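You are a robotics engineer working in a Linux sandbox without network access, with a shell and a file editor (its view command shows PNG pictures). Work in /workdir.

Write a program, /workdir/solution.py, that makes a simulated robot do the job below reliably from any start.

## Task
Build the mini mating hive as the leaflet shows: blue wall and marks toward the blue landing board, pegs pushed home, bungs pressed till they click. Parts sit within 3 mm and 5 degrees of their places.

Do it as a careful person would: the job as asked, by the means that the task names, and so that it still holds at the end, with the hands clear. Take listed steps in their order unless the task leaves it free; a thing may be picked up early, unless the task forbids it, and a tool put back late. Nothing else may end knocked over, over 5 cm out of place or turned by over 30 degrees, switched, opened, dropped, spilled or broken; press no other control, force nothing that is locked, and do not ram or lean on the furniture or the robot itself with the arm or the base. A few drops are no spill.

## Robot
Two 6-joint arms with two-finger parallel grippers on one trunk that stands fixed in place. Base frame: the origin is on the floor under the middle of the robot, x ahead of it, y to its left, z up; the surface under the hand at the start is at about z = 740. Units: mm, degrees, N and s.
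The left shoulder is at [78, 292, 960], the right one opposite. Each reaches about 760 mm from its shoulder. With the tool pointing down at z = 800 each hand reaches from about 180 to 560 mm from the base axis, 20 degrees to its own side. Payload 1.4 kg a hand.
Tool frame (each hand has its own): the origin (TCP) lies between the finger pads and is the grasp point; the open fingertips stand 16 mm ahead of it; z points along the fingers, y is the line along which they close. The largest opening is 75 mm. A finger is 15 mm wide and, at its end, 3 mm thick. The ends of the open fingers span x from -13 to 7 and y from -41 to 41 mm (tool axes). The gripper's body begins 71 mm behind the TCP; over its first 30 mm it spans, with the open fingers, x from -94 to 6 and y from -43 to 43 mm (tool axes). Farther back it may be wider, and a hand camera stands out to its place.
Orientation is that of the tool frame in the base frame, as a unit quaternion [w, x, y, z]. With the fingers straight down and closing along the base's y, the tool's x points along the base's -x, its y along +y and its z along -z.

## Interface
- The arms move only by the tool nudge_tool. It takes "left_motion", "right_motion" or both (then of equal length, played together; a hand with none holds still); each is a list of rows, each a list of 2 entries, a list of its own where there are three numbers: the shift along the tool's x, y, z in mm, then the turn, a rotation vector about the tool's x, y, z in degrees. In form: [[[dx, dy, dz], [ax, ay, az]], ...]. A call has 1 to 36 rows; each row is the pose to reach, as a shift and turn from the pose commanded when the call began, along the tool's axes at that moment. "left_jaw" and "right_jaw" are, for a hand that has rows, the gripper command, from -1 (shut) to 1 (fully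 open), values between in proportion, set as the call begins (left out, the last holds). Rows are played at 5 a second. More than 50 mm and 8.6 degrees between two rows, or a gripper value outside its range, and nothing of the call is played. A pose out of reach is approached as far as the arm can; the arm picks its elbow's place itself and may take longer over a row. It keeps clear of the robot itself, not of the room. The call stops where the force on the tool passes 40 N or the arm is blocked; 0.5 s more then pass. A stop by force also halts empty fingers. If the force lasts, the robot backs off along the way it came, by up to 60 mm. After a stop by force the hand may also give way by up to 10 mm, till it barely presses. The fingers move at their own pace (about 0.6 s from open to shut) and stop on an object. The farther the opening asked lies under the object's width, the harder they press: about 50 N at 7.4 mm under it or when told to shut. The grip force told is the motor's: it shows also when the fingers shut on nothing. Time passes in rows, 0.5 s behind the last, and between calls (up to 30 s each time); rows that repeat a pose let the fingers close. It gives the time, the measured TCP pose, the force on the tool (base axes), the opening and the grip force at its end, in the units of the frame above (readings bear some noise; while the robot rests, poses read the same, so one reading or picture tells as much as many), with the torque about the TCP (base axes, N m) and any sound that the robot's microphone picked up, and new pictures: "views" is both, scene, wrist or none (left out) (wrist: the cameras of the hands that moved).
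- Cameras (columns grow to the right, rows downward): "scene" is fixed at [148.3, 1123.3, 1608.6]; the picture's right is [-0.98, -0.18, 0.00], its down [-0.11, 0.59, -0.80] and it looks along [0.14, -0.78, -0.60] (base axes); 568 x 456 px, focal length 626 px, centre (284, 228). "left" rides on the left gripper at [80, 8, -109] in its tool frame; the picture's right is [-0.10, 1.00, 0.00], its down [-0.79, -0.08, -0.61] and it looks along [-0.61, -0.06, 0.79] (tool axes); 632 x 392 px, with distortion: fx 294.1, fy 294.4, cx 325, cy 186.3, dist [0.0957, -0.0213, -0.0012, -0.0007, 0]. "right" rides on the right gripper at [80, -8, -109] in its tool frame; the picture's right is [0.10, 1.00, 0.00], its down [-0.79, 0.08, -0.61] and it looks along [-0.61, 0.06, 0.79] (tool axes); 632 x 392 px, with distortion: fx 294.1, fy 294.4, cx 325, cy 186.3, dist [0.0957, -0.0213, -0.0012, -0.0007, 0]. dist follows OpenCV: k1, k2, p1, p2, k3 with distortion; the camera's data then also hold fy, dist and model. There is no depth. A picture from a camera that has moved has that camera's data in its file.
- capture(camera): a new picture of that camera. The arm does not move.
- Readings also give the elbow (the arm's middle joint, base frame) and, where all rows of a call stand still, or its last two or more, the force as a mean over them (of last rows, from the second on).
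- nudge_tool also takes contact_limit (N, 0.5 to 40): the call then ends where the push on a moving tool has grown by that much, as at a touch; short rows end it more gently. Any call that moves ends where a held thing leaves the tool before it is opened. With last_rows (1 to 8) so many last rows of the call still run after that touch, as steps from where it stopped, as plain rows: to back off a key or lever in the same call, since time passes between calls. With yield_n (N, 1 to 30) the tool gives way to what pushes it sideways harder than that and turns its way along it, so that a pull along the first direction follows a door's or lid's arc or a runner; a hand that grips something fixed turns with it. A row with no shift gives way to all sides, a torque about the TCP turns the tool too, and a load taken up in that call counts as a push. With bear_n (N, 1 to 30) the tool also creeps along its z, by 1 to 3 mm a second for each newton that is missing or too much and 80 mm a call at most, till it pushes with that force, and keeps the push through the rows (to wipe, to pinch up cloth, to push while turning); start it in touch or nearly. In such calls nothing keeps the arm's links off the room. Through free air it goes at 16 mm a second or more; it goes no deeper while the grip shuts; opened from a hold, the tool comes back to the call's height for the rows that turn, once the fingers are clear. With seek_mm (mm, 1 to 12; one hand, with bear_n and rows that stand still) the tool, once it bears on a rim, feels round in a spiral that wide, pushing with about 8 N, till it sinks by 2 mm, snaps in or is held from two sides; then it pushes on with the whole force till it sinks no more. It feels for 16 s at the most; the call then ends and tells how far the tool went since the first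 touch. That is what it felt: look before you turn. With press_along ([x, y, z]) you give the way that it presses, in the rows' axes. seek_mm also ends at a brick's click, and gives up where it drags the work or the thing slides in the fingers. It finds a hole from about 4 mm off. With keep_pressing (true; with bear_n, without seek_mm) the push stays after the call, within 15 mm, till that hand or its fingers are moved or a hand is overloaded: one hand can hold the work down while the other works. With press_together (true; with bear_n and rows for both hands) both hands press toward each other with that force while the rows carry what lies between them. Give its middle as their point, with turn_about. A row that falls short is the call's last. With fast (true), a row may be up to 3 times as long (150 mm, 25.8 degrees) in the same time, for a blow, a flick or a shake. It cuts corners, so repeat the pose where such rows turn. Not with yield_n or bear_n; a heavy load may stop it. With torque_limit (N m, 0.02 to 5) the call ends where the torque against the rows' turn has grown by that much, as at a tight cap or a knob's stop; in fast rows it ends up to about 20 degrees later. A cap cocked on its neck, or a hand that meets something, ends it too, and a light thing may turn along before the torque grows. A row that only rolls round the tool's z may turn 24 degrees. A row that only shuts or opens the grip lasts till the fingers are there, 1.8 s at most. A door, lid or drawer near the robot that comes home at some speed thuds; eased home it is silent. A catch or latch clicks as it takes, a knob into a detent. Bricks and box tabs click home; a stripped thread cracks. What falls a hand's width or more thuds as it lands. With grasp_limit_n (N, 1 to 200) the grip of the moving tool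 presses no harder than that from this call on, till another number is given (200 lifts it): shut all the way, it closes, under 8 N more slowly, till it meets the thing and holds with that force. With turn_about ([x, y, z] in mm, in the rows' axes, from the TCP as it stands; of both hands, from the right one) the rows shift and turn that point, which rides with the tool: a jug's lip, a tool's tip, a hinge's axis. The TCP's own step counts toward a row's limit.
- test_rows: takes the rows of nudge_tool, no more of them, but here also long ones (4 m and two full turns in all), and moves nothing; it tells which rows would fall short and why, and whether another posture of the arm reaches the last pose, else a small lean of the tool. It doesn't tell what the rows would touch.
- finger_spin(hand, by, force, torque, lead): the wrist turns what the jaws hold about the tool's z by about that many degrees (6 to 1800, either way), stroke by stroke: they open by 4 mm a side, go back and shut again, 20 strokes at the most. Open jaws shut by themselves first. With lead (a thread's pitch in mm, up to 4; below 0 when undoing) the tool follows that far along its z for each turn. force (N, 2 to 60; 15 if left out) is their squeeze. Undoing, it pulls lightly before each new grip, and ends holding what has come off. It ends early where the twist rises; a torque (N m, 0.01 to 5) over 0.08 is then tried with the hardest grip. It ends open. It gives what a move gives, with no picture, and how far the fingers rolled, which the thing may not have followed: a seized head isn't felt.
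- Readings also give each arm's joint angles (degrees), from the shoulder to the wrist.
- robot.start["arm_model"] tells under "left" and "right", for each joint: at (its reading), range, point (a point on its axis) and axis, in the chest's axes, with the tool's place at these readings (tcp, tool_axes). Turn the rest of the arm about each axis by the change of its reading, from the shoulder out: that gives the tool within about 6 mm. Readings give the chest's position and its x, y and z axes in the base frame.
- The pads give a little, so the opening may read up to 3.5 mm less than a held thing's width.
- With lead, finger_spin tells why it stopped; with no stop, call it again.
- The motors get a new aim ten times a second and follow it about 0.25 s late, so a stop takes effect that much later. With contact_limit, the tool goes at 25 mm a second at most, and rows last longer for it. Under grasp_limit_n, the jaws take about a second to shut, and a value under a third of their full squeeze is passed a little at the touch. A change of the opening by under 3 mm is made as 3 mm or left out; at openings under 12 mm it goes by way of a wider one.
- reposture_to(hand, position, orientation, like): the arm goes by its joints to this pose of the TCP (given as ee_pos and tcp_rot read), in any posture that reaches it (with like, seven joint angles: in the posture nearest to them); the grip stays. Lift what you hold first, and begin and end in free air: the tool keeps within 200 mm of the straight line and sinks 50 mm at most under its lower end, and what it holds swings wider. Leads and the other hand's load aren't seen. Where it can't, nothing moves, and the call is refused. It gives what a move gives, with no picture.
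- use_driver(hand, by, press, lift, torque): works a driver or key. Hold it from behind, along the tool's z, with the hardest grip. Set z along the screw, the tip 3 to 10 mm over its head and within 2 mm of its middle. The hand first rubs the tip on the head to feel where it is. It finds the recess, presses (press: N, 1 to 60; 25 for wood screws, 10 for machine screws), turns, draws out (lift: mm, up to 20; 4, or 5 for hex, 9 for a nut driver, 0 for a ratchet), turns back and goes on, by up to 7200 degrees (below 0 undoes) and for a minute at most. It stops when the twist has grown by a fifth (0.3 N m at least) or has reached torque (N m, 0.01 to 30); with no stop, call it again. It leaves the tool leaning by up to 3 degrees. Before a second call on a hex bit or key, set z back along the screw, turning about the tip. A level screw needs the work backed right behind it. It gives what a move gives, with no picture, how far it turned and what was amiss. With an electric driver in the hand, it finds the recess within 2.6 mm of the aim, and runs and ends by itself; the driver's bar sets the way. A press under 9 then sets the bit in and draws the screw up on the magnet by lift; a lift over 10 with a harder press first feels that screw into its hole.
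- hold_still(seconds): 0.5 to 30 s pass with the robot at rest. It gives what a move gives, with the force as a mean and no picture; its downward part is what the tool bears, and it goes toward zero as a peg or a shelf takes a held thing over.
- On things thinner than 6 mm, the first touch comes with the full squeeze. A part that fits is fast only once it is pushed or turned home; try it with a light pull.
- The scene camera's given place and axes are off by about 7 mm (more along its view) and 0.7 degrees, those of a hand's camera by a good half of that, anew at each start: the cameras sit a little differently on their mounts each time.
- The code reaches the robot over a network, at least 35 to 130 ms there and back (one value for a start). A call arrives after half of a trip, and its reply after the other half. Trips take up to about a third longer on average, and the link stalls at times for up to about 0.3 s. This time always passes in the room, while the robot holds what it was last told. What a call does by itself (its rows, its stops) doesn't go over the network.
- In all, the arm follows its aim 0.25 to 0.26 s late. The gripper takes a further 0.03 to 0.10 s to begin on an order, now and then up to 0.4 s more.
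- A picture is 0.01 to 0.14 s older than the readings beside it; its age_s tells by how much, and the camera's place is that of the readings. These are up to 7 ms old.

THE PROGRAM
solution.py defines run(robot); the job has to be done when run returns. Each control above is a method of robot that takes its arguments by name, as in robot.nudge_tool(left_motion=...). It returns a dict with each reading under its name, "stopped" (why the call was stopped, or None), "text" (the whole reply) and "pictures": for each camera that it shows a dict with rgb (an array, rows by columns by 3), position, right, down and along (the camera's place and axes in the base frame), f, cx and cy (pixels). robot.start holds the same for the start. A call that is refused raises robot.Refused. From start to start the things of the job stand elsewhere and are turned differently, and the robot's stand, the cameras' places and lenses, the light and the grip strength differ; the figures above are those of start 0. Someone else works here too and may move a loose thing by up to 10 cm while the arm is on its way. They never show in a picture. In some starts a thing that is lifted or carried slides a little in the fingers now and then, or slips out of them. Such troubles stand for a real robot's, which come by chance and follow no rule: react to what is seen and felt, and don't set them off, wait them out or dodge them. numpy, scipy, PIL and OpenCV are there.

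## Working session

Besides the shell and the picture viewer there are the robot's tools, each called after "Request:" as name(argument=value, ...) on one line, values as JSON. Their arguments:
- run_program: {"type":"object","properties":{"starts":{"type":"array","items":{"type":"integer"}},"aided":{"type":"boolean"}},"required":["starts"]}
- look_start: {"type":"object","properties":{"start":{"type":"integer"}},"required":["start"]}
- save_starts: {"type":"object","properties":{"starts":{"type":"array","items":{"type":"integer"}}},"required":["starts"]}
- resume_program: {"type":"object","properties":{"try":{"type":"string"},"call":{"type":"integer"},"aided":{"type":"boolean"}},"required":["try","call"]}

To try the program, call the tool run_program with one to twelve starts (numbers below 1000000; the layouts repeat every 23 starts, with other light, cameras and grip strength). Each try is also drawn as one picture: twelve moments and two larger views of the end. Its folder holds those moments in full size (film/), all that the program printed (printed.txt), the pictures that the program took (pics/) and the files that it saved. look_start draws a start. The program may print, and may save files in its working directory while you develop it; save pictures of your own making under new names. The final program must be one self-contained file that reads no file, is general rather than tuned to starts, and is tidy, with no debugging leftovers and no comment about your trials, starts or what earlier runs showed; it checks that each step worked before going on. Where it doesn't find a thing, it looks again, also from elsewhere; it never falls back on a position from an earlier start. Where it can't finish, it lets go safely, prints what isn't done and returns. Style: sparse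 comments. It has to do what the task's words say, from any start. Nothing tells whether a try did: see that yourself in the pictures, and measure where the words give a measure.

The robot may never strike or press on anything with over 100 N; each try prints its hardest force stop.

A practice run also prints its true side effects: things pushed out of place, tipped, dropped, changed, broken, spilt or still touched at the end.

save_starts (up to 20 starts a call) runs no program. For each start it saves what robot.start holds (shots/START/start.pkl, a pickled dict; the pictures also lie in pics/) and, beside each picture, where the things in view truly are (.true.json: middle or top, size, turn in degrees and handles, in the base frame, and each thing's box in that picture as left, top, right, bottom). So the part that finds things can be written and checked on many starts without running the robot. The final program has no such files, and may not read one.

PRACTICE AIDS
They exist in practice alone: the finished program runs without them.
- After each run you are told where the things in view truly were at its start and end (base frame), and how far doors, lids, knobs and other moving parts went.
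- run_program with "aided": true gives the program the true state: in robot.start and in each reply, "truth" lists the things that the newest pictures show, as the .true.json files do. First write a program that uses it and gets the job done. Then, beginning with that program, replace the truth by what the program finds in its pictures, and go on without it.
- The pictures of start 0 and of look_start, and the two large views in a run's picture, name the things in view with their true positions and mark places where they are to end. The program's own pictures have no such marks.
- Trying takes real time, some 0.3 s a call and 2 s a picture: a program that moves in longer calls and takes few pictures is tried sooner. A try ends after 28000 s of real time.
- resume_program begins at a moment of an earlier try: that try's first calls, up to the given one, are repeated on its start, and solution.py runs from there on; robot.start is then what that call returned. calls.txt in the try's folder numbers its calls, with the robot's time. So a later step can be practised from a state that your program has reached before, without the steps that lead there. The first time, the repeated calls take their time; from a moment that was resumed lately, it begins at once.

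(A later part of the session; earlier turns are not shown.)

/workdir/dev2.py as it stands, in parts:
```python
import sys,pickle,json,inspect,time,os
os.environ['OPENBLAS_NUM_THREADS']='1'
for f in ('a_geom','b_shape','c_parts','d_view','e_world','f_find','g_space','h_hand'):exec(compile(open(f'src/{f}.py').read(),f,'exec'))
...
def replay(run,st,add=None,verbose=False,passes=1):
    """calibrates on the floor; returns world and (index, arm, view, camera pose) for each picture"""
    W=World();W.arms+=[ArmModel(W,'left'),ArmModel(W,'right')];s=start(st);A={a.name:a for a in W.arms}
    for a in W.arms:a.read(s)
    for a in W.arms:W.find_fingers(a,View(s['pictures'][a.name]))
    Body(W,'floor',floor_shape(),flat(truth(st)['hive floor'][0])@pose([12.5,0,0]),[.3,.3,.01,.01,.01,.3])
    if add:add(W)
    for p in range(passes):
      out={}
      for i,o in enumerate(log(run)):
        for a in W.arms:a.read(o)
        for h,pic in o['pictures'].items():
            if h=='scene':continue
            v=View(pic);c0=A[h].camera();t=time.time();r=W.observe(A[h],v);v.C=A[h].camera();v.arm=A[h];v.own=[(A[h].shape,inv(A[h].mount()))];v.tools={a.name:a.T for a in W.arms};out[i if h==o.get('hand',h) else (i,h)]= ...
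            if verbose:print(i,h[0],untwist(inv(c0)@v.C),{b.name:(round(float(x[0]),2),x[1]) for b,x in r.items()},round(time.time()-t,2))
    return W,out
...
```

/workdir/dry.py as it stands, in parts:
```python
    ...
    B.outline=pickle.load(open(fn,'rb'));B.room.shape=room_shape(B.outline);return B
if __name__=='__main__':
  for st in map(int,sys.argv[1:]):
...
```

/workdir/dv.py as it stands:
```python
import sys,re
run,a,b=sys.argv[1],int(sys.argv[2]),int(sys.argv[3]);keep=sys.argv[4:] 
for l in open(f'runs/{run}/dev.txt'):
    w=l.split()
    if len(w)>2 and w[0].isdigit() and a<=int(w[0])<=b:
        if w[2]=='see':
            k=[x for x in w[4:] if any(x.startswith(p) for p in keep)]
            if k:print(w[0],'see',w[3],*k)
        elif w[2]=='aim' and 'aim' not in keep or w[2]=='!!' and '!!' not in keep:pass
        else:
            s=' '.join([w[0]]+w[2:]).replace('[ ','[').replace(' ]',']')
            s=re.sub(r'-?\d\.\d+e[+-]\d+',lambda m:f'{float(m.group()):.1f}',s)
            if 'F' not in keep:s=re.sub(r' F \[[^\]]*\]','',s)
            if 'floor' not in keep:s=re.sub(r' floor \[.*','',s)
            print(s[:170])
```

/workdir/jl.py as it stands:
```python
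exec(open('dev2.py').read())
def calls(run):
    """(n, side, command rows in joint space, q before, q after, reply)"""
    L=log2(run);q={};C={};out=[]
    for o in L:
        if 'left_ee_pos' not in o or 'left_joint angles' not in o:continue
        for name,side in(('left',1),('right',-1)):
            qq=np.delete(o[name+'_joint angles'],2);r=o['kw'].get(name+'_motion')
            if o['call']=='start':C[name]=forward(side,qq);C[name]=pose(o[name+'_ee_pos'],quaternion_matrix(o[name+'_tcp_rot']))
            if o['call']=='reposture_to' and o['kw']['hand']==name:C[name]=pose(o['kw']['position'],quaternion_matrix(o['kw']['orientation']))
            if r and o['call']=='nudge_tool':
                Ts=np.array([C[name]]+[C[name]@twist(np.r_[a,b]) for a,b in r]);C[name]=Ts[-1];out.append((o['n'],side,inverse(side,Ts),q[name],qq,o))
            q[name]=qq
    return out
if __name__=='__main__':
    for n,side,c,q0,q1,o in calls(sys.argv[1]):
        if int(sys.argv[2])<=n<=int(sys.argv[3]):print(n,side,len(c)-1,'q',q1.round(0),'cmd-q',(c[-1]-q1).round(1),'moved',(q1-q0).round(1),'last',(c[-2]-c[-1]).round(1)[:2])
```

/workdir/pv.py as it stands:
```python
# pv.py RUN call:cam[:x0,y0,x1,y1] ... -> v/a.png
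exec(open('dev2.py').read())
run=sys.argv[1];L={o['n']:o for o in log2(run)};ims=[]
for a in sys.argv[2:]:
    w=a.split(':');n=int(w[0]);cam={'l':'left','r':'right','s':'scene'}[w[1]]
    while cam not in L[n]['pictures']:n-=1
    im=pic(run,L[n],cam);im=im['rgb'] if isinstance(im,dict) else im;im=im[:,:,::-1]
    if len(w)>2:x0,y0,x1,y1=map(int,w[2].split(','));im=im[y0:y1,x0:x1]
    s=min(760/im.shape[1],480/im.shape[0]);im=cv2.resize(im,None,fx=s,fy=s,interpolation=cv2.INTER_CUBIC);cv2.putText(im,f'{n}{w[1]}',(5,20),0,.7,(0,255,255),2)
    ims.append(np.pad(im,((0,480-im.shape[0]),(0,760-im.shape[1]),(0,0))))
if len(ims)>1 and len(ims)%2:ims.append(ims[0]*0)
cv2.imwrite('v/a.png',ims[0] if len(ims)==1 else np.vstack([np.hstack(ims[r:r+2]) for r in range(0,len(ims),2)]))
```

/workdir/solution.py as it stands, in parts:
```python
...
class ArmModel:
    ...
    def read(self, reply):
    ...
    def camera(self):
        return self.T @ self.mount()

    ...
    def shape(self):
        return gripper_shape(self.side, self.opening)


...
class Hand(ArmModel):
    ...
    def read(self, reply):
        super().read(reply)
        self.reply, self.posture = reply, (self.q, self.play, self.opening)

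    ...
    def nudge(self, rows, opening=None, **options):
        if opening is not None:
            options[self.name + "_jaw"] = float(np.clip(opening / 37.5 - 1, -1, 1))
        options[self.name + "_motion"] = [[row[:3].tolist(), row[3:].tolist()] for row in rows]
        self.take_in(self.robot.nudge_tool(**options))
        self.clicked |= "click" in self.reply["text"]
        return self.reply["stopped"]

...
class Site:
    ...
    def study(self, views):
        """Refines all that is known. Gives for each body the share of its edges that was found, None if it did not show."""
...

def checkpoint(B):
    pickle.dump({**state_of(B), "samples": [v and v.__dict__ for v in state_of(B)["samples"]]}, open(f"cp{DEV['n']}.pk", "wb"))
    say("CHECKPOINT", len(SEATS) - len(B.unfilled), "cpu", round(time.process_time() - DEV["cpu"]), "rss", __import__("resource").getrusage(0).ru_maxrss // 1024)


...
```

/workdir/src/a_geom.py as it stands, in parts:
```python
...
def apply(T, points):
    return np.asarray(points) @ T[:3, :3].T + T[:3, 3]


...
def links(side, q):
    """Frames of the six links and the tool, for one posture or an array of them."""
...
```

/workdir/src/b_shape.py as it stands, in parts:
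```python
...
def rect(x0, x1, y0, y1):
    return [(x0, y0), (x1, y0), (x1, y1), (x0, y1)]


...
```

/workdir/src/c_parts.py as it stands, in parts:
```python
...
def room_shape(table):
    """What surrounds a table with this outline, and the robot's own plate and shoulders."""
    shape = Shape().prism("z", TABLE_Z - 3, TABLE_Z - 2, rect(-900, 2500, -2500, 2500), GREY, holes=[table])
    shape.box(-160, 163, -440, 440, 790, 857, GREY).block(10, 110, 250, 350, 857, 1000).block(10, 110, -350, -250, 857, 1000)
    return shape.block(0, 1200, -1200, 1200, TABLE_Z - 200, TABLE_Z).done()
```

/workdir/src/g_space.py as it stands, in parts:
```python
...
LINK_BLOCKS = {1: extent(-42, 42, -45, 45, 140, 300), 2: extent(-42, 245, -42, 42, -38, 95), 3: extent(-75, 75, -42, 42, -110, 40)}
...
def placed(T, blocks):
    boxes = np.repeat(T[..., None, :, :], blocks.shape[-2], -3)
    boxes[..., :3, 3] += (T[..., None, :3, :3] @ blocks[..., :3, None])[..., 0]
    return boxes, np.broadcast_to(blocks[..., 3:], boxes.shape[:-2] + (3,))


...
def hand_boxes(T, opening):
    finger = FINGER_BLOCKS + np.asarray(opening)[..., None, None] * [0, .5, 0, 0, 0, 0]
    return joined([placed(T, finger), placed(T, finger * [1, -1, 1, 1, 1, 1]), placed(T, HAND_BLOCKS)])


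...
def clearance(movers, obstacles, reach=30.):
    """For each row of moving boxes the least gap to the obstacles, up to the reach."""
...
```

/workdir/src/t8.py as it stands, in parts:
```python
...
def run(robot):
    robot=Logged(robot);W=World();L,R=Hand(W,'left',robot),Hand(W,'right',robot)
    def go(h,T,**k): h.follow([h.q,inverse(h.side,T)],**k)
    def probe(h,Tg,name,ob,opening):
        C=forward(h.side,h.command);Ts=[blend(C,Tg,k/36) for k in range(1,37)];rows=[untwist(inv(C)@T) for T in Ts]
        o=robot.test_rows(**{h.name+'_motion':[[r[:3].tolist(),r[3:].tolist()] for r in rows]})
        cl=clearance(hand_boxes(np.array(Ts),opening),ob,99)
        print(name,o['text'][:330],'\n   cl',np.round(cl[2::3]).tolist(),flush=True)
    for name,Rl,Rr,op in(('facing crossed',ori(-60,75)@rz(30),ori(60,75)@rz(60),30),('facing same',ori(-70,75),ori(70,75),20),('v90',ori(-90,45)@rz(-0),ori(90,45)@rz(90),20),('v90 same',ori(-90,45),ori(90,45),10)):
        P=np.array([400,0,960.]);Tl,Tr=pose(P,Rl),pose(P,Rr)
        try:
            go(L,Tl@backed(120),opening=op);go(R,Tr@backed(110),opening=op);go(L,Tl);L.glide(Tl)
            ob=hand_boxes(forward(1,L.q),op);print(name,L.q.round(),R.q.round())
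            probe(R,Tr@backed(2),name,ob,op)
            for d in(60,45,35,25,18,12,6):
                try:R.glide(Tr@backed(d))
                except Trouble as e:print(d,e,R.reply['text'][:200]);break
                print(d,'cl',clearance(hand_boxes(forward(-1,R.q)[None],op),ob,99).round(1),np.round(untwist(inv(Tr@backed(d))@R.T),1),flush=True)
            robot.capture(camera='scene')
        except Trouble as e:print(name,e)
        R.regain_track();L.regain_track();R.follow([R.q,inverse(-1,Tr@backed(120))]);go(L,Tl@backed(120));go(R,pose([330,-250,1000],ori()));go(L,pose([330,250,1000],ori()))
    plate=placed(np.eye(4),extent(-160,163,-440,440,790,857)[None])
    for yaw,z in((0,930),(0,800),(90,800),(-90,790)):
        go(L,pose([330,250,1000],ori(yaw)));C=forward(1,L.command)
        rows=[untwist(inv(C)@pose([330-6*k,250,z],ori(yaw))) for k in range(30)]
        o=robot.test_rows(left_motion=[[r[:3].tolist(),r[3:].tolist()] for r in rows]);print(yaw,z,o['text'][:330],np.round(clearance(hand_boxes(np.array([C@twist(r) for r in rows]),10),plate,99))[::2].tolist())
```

View /workdir/v/a.png

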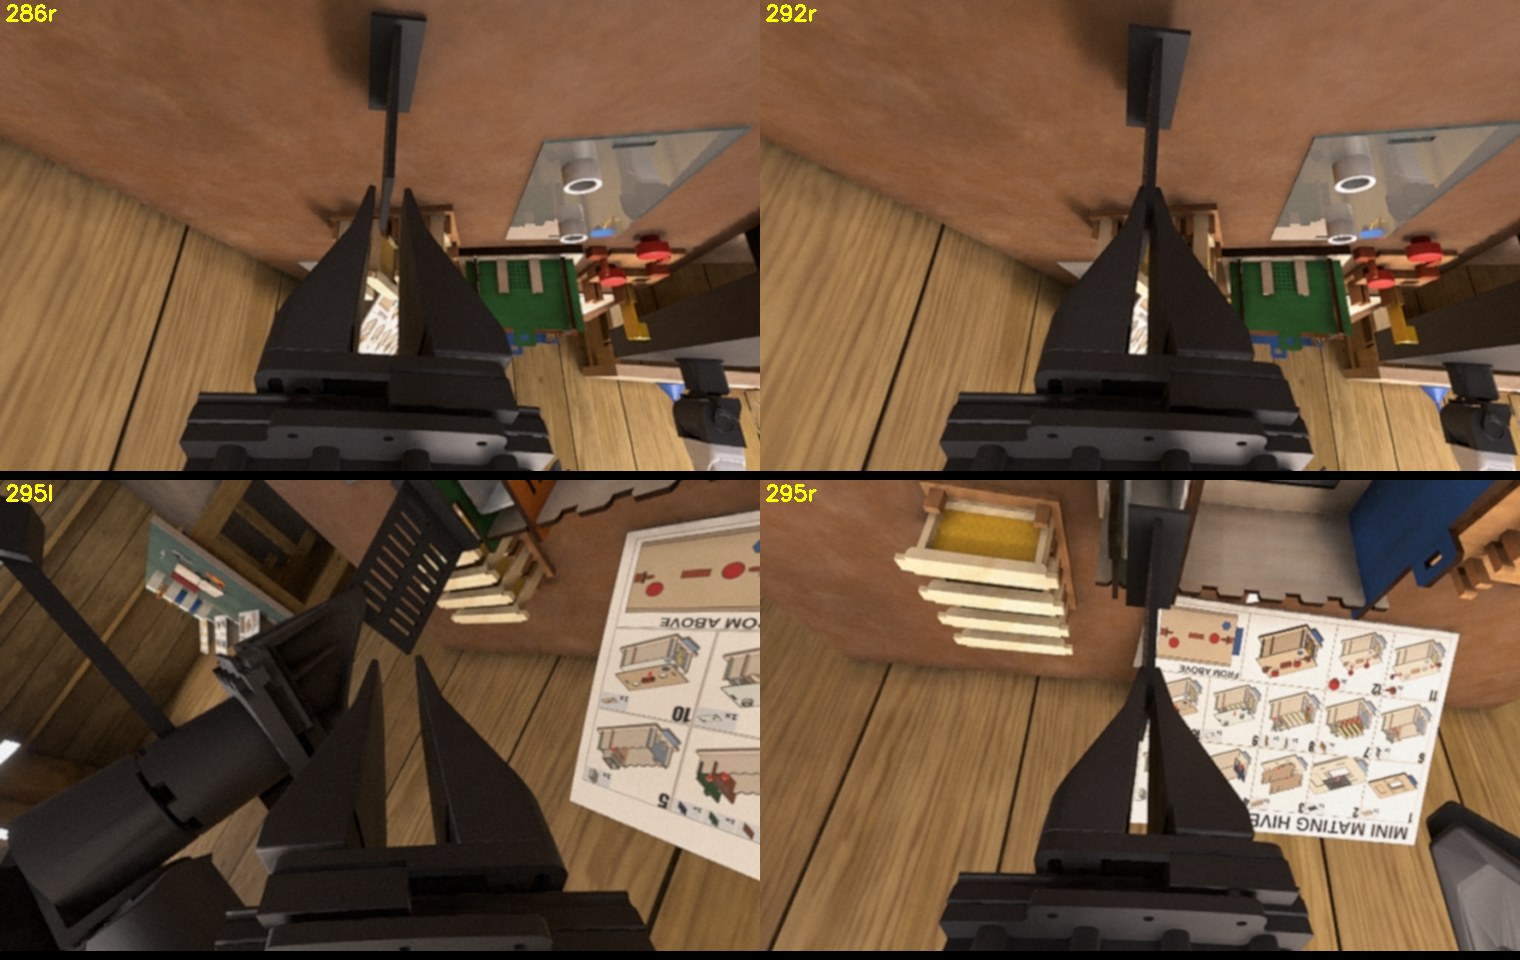

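```bash
cd /workdir && grep -n "def log2" -A14 dev2.py; grep -n "rng =" src/*.py; cat > rep.py <<'E'
# rep.py RUN : replays a run offline, dumps the world at each look -> v/rep_RUN.pk
import sys,os,pickle;os.environ['OPENBLAS_NUM_THREADS']='1'
import numpy as np
G={};exec(open('dev2.py').read(),G)
def replay(run,until=10**9,hook=None):
    L=G['log2'](run);S={'__name__':'sol'};exec(compile(open(f'runs/{run}/solution.py').read(),'sol','exec'),S)
    class End(BaseException):pass
    def full(o):
        o=dict(o);o['pictures']={c:G['pic'](run,o,c) for c in o['pictures']};return o
    class R:
        class Refused(Exception):pass
        start=full(L[0]);k=0
        def __getattr__(s,name):
            def call(**kw):
                if R.k+1>=len(L) or L[R.k+1]['n']>until:raise End
                o=L[R.k+1]
                if o['call']!=name or any(np.shape(kw.get(m,0))!=np.shape(o['kw'].get(m,0)) or abs(np.array(kw.get(m,0))-o['kw'].get(m,0)).max()>.5 for m in('left_motion','right_motion')):
                    if name=='nudge_tool' and R.bad<3:R.bad+=1;raise R.Refused('x')
                    print('diverged at',o['n']);raise End
                R.k+=1;R.bad=0;S['DEV'].update(n=o['n'],t=o.get('t',0));return full(o)
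            return call
    R.bad=0;S['Logged']=lambda r:r;S['checkpoint']=lambda B:None;S['DEV']['path']='/tmp/rep_%s.txt'%run;out=[];study=S['Site'].study;keep={}
    def study2(s,views):
        r=study(s,views);keep['B']=s
        if len(views)<=2:
            for v in views:
                eye=S['inv'](v.arm.camera());out.append(dict(n=S['DEV']['n'],cam=v.arm.name,eye=v.arm.camera(),hands=[(h.side,h.opening,eye@h.T) for h in s.hands],
                    bodies=[(b.name,eye@b.T,b.parent and b.parent.name,r.get(b)) if b.known else None for b in s.world.bodies]))
        if hook:hook(s,views,S)
        return r
    S['Site'].study=study2
    try:S['run'](R())
    except End:pass
    return out,keep['B'],S
if __name__=='__main__':
    for run in sys.argv[1:]:
        out,B,S=replay(run);pickle.dump(out,open(f'v/rep_{run}.pk','wb'));print(run,len(out),S['DEV']['n'])
E
(python3 rep.py 022_start0 022_start14 > /tmp/r1.txt 2>&1 &) ; (python3 rep.py 022_start6 022_start2 > /tmp/r2.txt 2>&1 &) ; python3 dv.py 022_start14 594 616 yel sma '!!' ; python3 dv.py 022_start0 606 613 yel; python3 dv.py 022_start0 760 779 '!!' | head
```

```text
82:def log2(run,pics=False):
83-    L=[];f=open(f'runs/{run}/log.pk','rb')
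84-    while True:
85-        try:L.append(pickle.load(f))
86-        except EOFError:break
87-    import glob
88-    for cam in ('left','right','scene'):
89-        fs=sorted(glob.glob(f'runs/{run}/pics/*_{cam}.png'),key=lambda x:int(os.path.basename(x).split('_')[0]));ps=[o['pictures'][cam] for o in L if cam in o['pictures']]
90-        for p,x in zip(ps,fs if len(fs)<=len(ps)+1 else fs[-len(ps):]):p['file']=x
91-    return L
92-def pic(run,o,cam):
93-    return dict(o['pictures'][cam],rgb=np.ascontiguousarray(cv2.imread(o['pictures'][cam]['file'])[:,:,::-1]))
94-def plot(series,w=420,h=330,title=''):
95-    im=np.full((h,w,3),255,np.uint8);X=np.concatenate([s[0] for s in series]);Y=np.concatenate([s[1] for s in series]);x0,x1,y0,y1=X.min(),X.max(),Y.min(),Y.max()
96-    f=lambda x,y:(int(35+(x-x0)/(x1-x0+1e-9)*(w-45)),int(h-20-(y-y0)/(y1-y0+1e-9)*(h-40)))
src/f_find.py:13:rng = np.random.default_rng(0)
src/t10.py:4:    rng = np.random.default_rng(int(abs(robot.start["right_ee_pos"][1]) * 10)); fam = []
594 deviation [1.8 0.1] [1.2 -0.3 1.1 -0.2 0.1 -180.0]
594 DONE frame
594 CHECKPOINT 12 cpu 133 rss 304
594 pick yellow slide left seat 3.4 lean 0 w 40.0 [0. 0. 95. 127. -127. 0.]
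597 see l smar:93/201 yel:95/82
599 see l smar:90/119 yel:95/62
600 at grasp [1.1 0.4 1.5 -0.1 0.1 -0.1]
601 at grasp [0.5 1.5 1.2 -0.2 0.2 -0.]
602 at grasp [-0.7 0.4 -0.4 0.1 -0.2 -0.3]
603 width 38.9 40.0 57.2
605 see l smar:89/150 yel:74/124
605 in hand [0.8 -0.0 95.4 -127.5 127.0 0.1]
605 move yellow slide left seat 2.0
606 q left [20. 15. 86. 75. 90. -64.]
608 see rl yel:75/191 smar:86/240
608 in hand [0.6 0.1 95.8 127.5 -126.8 -0.1]
610 !! stopped in row 1 (left hand): the held thing left the tool; the commanded pose is now the measured one ['heard: thud', 'stopped in row 1 (left hand): the held thin
610 see rl yel:11/134 smar:81/283
610 in hand [0.7 0.1 95.7 127.5 -126.9 -0.1]
611 !! None ['heard: thud, thud']
614 search yellow slide 0.17 True [388. 204. 805.] [-2. -23. -178.]
615 TROUBLE Mislaid('the yellow slide is not where it was thought to be')
615 find yellow slide
606 search yellow slide 0.82 True [220. 106. 749.] [1. -1. -96.]
606 pick yellow slide left seat 3.6 lean 0 w 40.0 [0. 0. 95. 127. -127. 0.]
608 see l yel:95/86
610 see l yel:80/92
611 at grasp [4. -12.1 -16. -0.4 0.7 3.1]
613 see l yel:5/60
613 TROUBLE Mislaid('the yellow slide is not where it was thought to be')
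613 find yellow slide
777 !! None ['left hand out of reach, approached as far as the arm can: row 5 (row 5: joint 4 at its end (1 is at the shoulder); short by 6.0 mm and 3.0 degrees)']
778 TROUBLE Trouble('the left arm refused a move: row 1 steps farther than a row can; nothing moved')
778 find white slide
778 TROUBLE Trouble('the left arm refused a move: row 1 steps farther than a row can; nothing moved')
778 find white slide
778 TROUBLE Trouble('the left arm refused a move: row 1 steps farther than a row can; nothing moved')
778 find white slide
778 TROUBLE Trouble('the left arm refused a move: row 1 steps farther than a row can; nothing moved')
778 find white slide
778 TROUBLE Trouble('the left arm refused a move: row 1 steps farther than a row can; nothing moved')
```

```bash
cd /workdir && python3 jl.py 022_start0 591 596 | cut -c1-150; python3 jl.py 022_start0 609 612 | cut -c1-150; rm -f v/a.png; python3 pv.py 022_start0 594:l 597:l 610:l 613:l
```

```text
591 1 22 q [ 46.  10. 115.  58.  90.  36.] cmd-q [-2.1 -1.7 -0.5  2.3  0.6  1.4] moved [ 34.2  17.8  -1.3   8.2  45.2 138.1] last [0. 0.]
592 1 1 q [ 46.  10. 115.  58.  90.  36.] cmd-q [-2.2 -1.7 -0.4  2.3  0.6  1.4] moved [ 0.1  0.  -0.1  0.   0.   0. ] last [0. 0.]
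593 1 7 q [ 46.  10. 119.  52.  90.  36.] cmd-q [-3.1 -1.9  1.5  0.7 -1.   1.5] moved [-0.3  0.5  3.7 -6.3 -0.3  0.2] last [0. 0.]
594 1 1 q [ 46.  10. 119.  52.  90.  36.] cmd-q [-3.1 -1.9  1.5  0.7 -1.   1.5] moved [0. 0. 0. 0. 0. 0.] last [0. 0.]
595 1 8 q [ 46.  13. 119.  51.  90.  37.] cmd-q [-3.5  1.1  4.7 -4.7  0.6  1.5] moved [ 0.2  2.2  0.2 -1.2  0.6  0.2] last [0. 0.]
596 1 7 q [ 46.  12. 119.  52.  90.  37.] cmd-q [-3.3 -3.9  1.4  2.5 -1.1  1.4] moved [-0.2 -0.2 -0.1  1.  -0.4  0.1] last [0. 0.]
609 1 7 q [ 46.  12. 119.  52.  90.  37.] cmd-q [-3.1 -1.9  1.6  0.7  0.6  1.1] moved [-0.6  2.7  3.4 -6.   1.2  0.1] last [0. 0.]
610 1 1 q [ 46.  12. 119.  52.  90.  37.] cmd-q [-3.1 -1.9  1.6  0.7  0.6  1.1] moved [0. 0. 0. 0. 0. 0.] last [0. 0.]
611 1 7 q [ 46.  13. 119.  51.  90.  37.] cmd-q [-3.1  0.8  4.7 -5.7 -0.8  1.2] moved [-0.2  0.3  0.3 -0.1 -0.6  0.1] last [0. 0.]
612 1 7 q [ 46.  12. 119.  52.  91.  37.] cmd-q [-3.2 -4.1  1.6  1.9  0.1  1.4] moved [ 0.1 -0.3 -0.2  0.6  1.2 -0.1] last [0. 0.]
```

```bash
cd /workdir && cat > /tmp/a.py <<'E'
exec(open('jl.py').read().split("if __name__")[0])
room=room_shape(rect(0,1,0,1));ob=[placed(np.eye(4),b[None]) for b in room.blocks[:3]]
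for run,ns in(('022_start0',(591,593,595,611)),('022_start14',(597,599,601))):
  for n,side,c,q0,q1,o in calls(run):
    if n in ns:
        for nm,q in(('read',q1),('cmd',c[-1])):
            fr=links(side,q);hb=hand_boxes(fr[6][None],49.5)
            print(n,nm,q.round(1),fr[6][:3,3].round(),'body',apply(fr[6],[-94,0,-71]).round(),'cam',apply(fr[6],[100,0,-110]).round(),[round(float(clearance((hb[0][:,k:k+1],hb[1][:,k:k+1]),ob[0],60)[0]),1) for k in (6,13,14,15,16,17)],o['left_wrist_force'] if nm=='read' else '')
E
python3 /tmp/a.py
```

```text
591 read [ 46.    9.9 115.   58.4  89.9  36.2] [216. 101. 891.] body [311.  82. 958.] cam [ 122.  113. 1006.] [60.0, 60.0, 60.0, 60.0, 60.0, 60.0] [-1.7, 3.8, -0.3]
591 cmd [ 43.9   8.2 114.5  60.7  90.5  37.6] [220. 110. 901.] body [316.  97. 968.] cam [ 125.  116. 1015.] [60.0, 60.0, 60.0, 60.0, 60.0, 60.0] 
593 read [ 45.8  10.4 118.6  52.1  89.6  36.4] [219.  98. 873.] body [313.  82. 942.] cam [122. 113. 985.] [55.0, 54.4, 60.0, 60.0, 60.0, 60.0] [-0.3, -2.1, 1.6]
593 cmd [ 42.7   8.5 120.1  52.8  88.6  37.9] [220. 109. 876.] body [317. 102. 944.] cam [125. 118. 990.] [59.7, 59.7, 60.0, 60.0, 60.0, 60.0] 
595 read [ 46.   12.6 118.8  50.9  90.2  36.6] [219.  98. 862.] body [314.  80. 930.] cam [124. 111. 975.] [55.1, 43.1, 60.0, 60.0, 60.0, 60.0] [0.0, -2.1, 25.2]
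595 cmd [ 42.5  13.7 123.5  46.2  90.8  38.1] [223. 117. 839.] body [319. 106. 907.] cam [127. 119. 953.] [57.2, 51.4, 49.9, 60.0, 60.0, 60.0] 
611 read [ 45.8  12.7 119.   51.4  89.6  37.1] [216.  99. 861.] body [312.  83. 928.] cam [122. 111. 976.] [52.4, 43.4, 60.0, 60.0, 60.0, 60.0] [1.1, -0.8, 24.1]
611 cmd [ 42.7  13.5 123.7  45.7  88.8  38.3] [219. 111. 840.] body [317. 103. 906.] cam [126. 116. 955.] [53.8, 48.3, 48.9, 60.0, 60.0, 60.0] 
597 read [ 50.   -2.3 123.2  53.7  90.8  51.8] [193.  91. 907.] body [282.  99. 984.] cam [  86.   94. 1010.] [60.0, 60.0, 60.0, 60.0, 60.0, 60.0] [1.7, -0.6, -1.8]
597 cmd [ 50.6  -3.3 122.8  54.1  91.7  52.7] [194.  89. 913.] body [281.  98. 992.] cam [  84.   93. 1013.] [60.0, 60.0, 60.0, 60.0, 60.0, 60.0] 
599 read [ 50.2   0.5 127.8  47.   90.6  52.3] [191.  91. 877.] body [281.  98. 953.] cam [ 85.  93. 981.] [54.8, 59.1, 60.0, 60.0, 60.0, 60.0] [0.6, -0.1, 1.5]
599 cmd [ 50.7   1.4 128.8  46.1  90.8  53. ] [188.  92. 870.] body [278.  99. 945.] cam [ 82.  93. 974.] [48.0, 51.2, 60.0, 60.0, 60.0, 60.0] 
601 read [ 49.7   3.7 131.9  39.9  90.6  51.7] [192.  93. 848.] body [282. 101. 924.] cam [ 86.  96. 952.] [26.2, 30.2, 52.0, 60.0, 60.0, 60.0] [-1.3, -0.1, -2.5]
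601 cmd [ 49.5   2.5 130.8  40.3  90.7  51.4] [198.  89. 857.] body [286.  98. 935.] cam [ 89.  93. 958.] [33.4, 39.2, 59.2, 60.0, 60.0, 60.0] 
```

View /workdir/v/a.png

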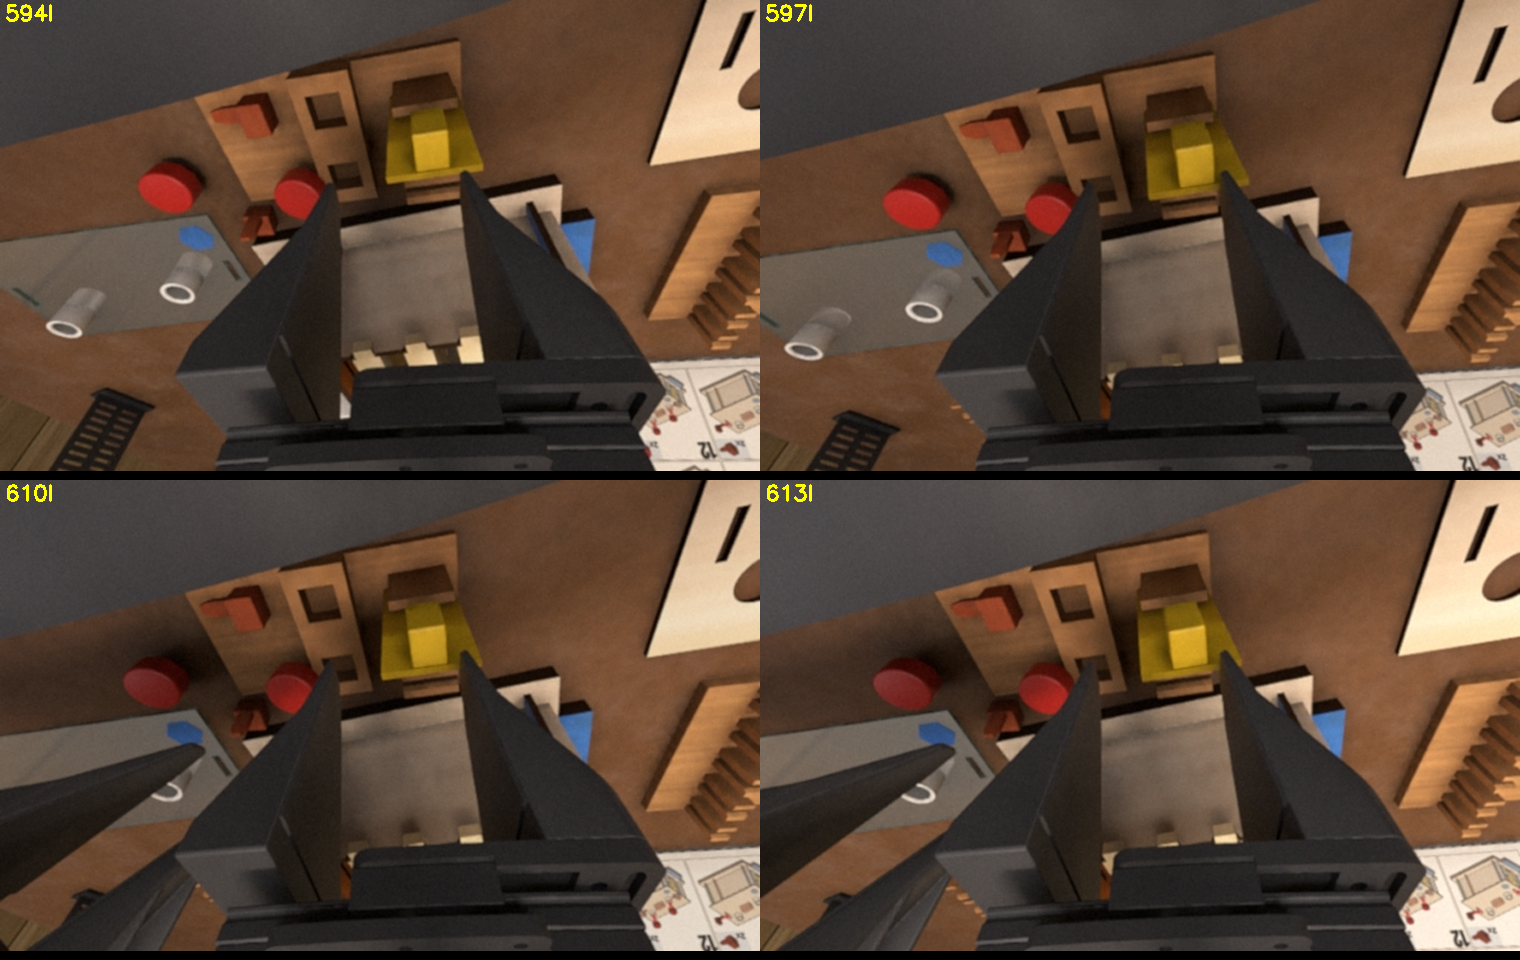

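```bash
cd /workdir && cat > /tmp/a.py <<'E'
exec(open('jl.py').read().split("if __name__")[0])
for n,side,c,q0,q1,o in calls('022_start0'):
    if side>0 and len(c)>3 and 430<n<720:print(n,len(c)-1,q1.round().astype(int),(c[-1]-q1).round(1),'mv',(q1-q0).round().astype(int),'rng',c.min(0).round().astype(int)[2:],c.max(0).round().astype(int)[2:]) if abs(q1-q0).max()>12 else 0
E
python3 /tmp/a.py | head -22; grep '!!' runs/022_start{0,2,14}/dev.txt | cut -c1-250; cat /tmp/r1.txt /tmp/r2.txt
```

```text
439 16 [-49  20  76  87  91   3] [-5.3  1.1 -2.7  2.6  0.6 -0.9] mv [-64  16 -19  33  45  10] rng [73 55 45 -7] [95 90 92  2]
441 15 [-10  14  92  77  41 -43] [-3.9 -2.7  0.6  2.  -2.  -2.5] mv [ 39  -6  16 -10 -51 -46] rng [ 73  79  39 -45] [92 90 92  2]
468 13 [ -17   12  113   70   21 -104] [-5.1 -1.1  0.4  4.6 -1.5 -4.9] mv [ -7  -1  21  -6 -19 -61] rng [  92   75   20 -109] [113  79  39 -44]
511 10 [   4   -6  114   59   42 -111] [-3.9 -2.6 -1.5  1.8  0.2 -2.1] mv [ 22 -19   0 -12  22  -7] rng [ 112   60   20 -113] [ 113   75   43 -105]
554 13 [ 42  53  69  12  81 -52] [-2.8 -1.6  1.7 -1.6  0.8  1.2] mv [ 38  60 -44 -46  38  59] rng [  71   10   43 -113] [112  60  81 -51]
556 23 [-49  20  76  87  91   3] [-5.4 -1.3 -0.7  2.5  0.4 -1. ] mv [-91 -33   6  75  11  55] rng [ 70  10  81 -51] [75 90 92  2]
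569 24 [  12   -8  116   50   45 -102] [-3.5 -2.8  0.3  1.9 -1.9 -1.5] mv [  60  -28   40  -37  -46 -105] rng [  75   52   43 -103] [116  90  92   2]
591 22 [ 46  10 115  58  90  36] [-2.1 -1.7 -0.5  2.3  0.6  1.4] mv [ 34  18  -1   8  45 138] rng [ 115   51   43 -103] [116  61  90  38]
598 17 [ 35  11 121  54  64 -48] [-3.5 -2.1  1.6  0.7 -1.4 -0.6] mv [-11  -2   3   2 -25 -85] rng [116  53  63 -49] [123  64  89  38]
600 24 [ 42   0 119  64  90  89] [-2.3 -3.4  1.   1.3  0.4  1.5] mv [  7 -11  -2  11  25 137] rng [113  54  63 -49] [123  69  90  90]
602 13 [ 62 -23 140  45 102  31] [-1.  -3.3  0.2  2.   1.6  0.7] mv [ 19 -22  20 -19  13 -58] rng [120  47  90  32] [140  66 104  90]
604 19 [-49  20  76  87  91   3] [-5.2  1.1 -2.6  2.5 -1.2 -2.3] mv [-111   43  -64   42  -12  -28] rng [73 46 90  1] [140  90 104  32]
607 16 [ 47  10 115  58  89  37] [-2.1 -3.6  1.1  1.1  0.   1.6] mv [ 96 -11  40 -30  -2  34] rng [73 59 89  1] [116  90  90  38]
614 18 [ 35  11 121  53  65 -48] [-3.6 -2.1  1.8  0.6 -1.6 -0.8] mv [-11  -2   2   1 -26 -85] rng [116  53  63 -49] [123  57  91  38]
618 25 [-49  20  76  87  91   3] [-5.4  1.1 -2.7  2.5  0.5 -0.9] mv [-84   9 -45  34  27  51] rng [ 73  54  63 -49] [123  90  92   2]
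624 16 [ 46  10 115  58  90  37] [-2.1 -3.9  1.4  0.8 -0.8  1.5] mv [ 96 -11  40 -29  -2  34] rng [73 59 89  2] [116  90  92  39]
631 18 [ 36  11 121  53  65 -48] [-3.7 -4.   1.6  0.7 -1.7 -0.5] mv [-10  -2   3   1 -26 -85] rng [114  53  63 -49] [123  61  90  39]
633 24 [ 43   0 119  65  90  89] [-2.1 -3.6  1.2  2.6  0.6  1.9] mv [  7 -11  -2  12  25 137] rng [114  54  63 -49] [123  67  90  91]
635 13 [ 62 -22 140  45 103  32] [-1.1 -3.2  0.1  2.3  1.5  0.8] mv [ 20 -22  21 -20  13 -57] rng [120  47  90  32] [140  67 104  91]
637 19 [-49  20  76  87  91   3] [-5.4  1.1 -2.8  2.5 -1.1 -2.4] mv [-112   43  -64   42  -12  -29] rng [73 45 90  0] [140  90 104  32]
641 16 [ 47  10 114  58  89  37] [-2.3 -3.9  1.6  0.4  0.   1.4] mv [ 96 -10  39 -29  -2  35] rng [73 59 89  0] [116  90  90  39]
653 17 [ 35  11 121  53  64 -48] [-3.5 -4.2  1.8  0.6 -1.5 -0.5] mv [-11   1   6  -5 -26 -86] rng [113  54  63 -48] [123  60  90  39]
runs/022_start0/dev.txt: 230   495    !! None ['left hand out of reach, approached as far as the arm can: row 16 (row 16: joint 4 at its end (1 is at the shoulder); short by 11.0 mm and 1.0 degrees)']
runs/022_start0/dev.txt: 777  1684    !! None ['left hand out of reach, approached as far as the arm can: row 5 (row 5: joint 4 at its end (1 is at the shoulder); short by 6.0 mm and 3.0 degrees)']
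runs/022_start2/dev.txt:  74   190    !! None ['left hand out of reach, approached as far as the arm can: row 24 (row 24: joint 4 at its end (1 is at the shoulder); short by 10.0 mm and 1.0 degrees)']
runs/022_start14/dev.txt:  62   159    !! None ["right hand out of reach, approached as far as the arm can: row 16 (row 16: the arm would meet the robot's body; short by 5.0 mm and 0.0 degrees)"]
runs/022_start14/dev.txt: 610  1183    !! stopped in row 1 (left hand): the held thing left the tool; the commanded pose is now the measured one ['heard: thud', 'stopped in row 1 (left hand): the held thing left the tool; the commanded pose is now th
runs/022_start14/dev.txt: 611  1186    !! None ['heard: thud, thud']
runs/022_start14/dev.txt: 901  1918    !! None ['left hand out of reach, approached as far as the arm can: row 3 (row 3: joint 4 at its end (1 is at the shoulder); short by 6.0 mm and 0.0 degrees)']
```

```bash
cd /workdir && cat > /tmp/a.py <<'E'
exec(open('jl.py').read().split("if __name__")[0])
for run,ns in(('022_start0',(230,777)),('022_start2',(74,)),('022_start14',(62,901))):
  for n,side,c,q0,q1,o in calls(run):
    if n in ns:
        k=int(o['text'].split('arm can: row ')[1].split()[0].split('-')[0]);print(run,n,len(c)-1,k,'q',q1.round(1));print(c[max(k-2,0):k+2].round(1))
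        if n==62:
            fr=links(side,c[k]);hb=hand_boxes(fr[6][None],17.);room=room_shape(rect(0,1,0,1))
            print(fr[6][:3,3],[[round(float(clearance((hb[0][:,j:j+1],hb[1][:,j:j+1]),placed(np.eye(4),b[None]),60)[0]),1) for j in range(14,18)] for b in room.blocks[:3]],[round(clearance(placed(fr[j][None],b[None]),placed(np.eye(4),room.blocks[:1]),60)[0],1) for j,b in LINK_BLOCKS.items()])
s=start(0)['arm_model']['left'];print([j['range'] for j in s['joints']] if 'joints' in s else s.keys())
E
python3 /tmp/a.py
```

```text
022_start0 230 19 16 q [-49.4  20.5  75.2  87.   91.2   3.1]
[[-42.3  20.7  73.2  86.8  90.5   4.5]
 [-47.6  19.9  73.1  88.2  90.1   2.6]
 [-51.4  19.4  73.   89.2  89.8   1.2]
 [-53.7  19.   72.9  89.5  89.6   0.5]]
022_start0 777 11 5 q [ 10.2  43.2  53.3  87.4  89.2 -79.9]
[[  4.   42.1  53.5  88.6  88.4 -69.6]
 [  5.5  42.4  52.9  89.1  88.4 -76.5]
 [  7.4  42.7  52.2  89.5  88.4 -84.3]
 [  9.4  43.   51.4  89.5  88.4 -92.2]]
022_start2 74 26 24 q [-52.7  20.3  74.6  87.1  91.9  -1.3]
[[-50.5  19.6  74.6  87.1  92.3  -1.3]
 [-52.9  19.   74.8  88.4  92.5  -2. ]
 [-54.4  18.6  74.9  89.   92.6  -2.3]
 [-54.8  18.5  75.   89.1  92.6  -2.3]]
022_start14 62 17 16 q [ 69.5  54.2  61.1  49.7  82.3 -20.3]
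[[ 68.1  55.1  62.2  49.5  82.  -21.3]
 [ 69.8  55.6  62.4  48.7  81.8 -19.3]
 [ 70.2  55.8  62.4  48.7  81.8 -19.2]
 [ 70.2  55.8  62.4  48.7  81.8 -19.2]]
[219.08 170.76 801.92] [[12.9, 50.2, 38.1, 33.3], [60.0, 60.0, 60.0, 60.0], [60.0, 60.0, 60.0, 60.0]] [np.float64(60.0), np.float64(60.0), np.float64(60.0)]
022_start14 901 7 3 q [36.  10.8 73.9 86.1 51.8 92.2]
[[36.1 11.6 73.6 85.9 51.2 91.9]
 [36.1 11.7 73.  86.8 51.2 91.9]
 [36.1 12.1 71.3 88.4 51.2 91.8]
 [36.1 12.7 69.1 89.4 51.2 91.8]]
dict_keys(['at', 'range', 'point', 'axis', 'slides', 'tcp', 'tool_axes'])
```

```bash
cd /workdir && ls && wc -l src/*.py
```

```text
A.pkl
__pycache__
an1.py
an2.py
an3.py
an4.py
an5.py
an6.py
an7.py
an8.py
cal.pkl
cat.py
det.py
dev.py
dev2.py
dev3.py
dry.py
dv.py
dyn.py
dyn2.py
ed.py
f1.py
f2.py
f3.py
fr.py
g1.py
g2.py
g3.py
g4.py
g5.py
g6.py
g7.py
jl.py
k0.py
m1.py
m10.py
m2.py
m3.py
m4.py
m5.py
m6.py
m7.py
m8.py
m9.py
mk.sh
mont.py
old
pics
pnp.pkl
pv.py
q.py
rep.py
runs
shots
sm.py
small.py
solution.py
src
start0
up.py
v
   171 src/a_geom.py
   119 src/b_shape.py
   107 src/c_param.py
   140 src/c_parts.py
   162 src/d_view.py
   238 src/e_world.py
    37 src/exp.py
   284 src/f_find.py
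   182 src/g_space.py
   190 src/h_hand.py
   213 src/i_site.py
   184 src/j_route.py
   146 src/k_fit.py
    38 src/kin.py
   230 src/l_job.py
    29 src/t1.py
    51 src/t10.py
    29 src/t11.py
    47 src/t12.py
    32 src/t13.py
    32 src/t2.py
    25 src/t3.py
    46 src/t4.py
    19 src/t5.py
    25 src/t6.py
    18 src/t7.py
    27 src/t8.py
    17 src/t9.py
   101 src/vis0.py
    83 src/z_log.py
  3022 total
```

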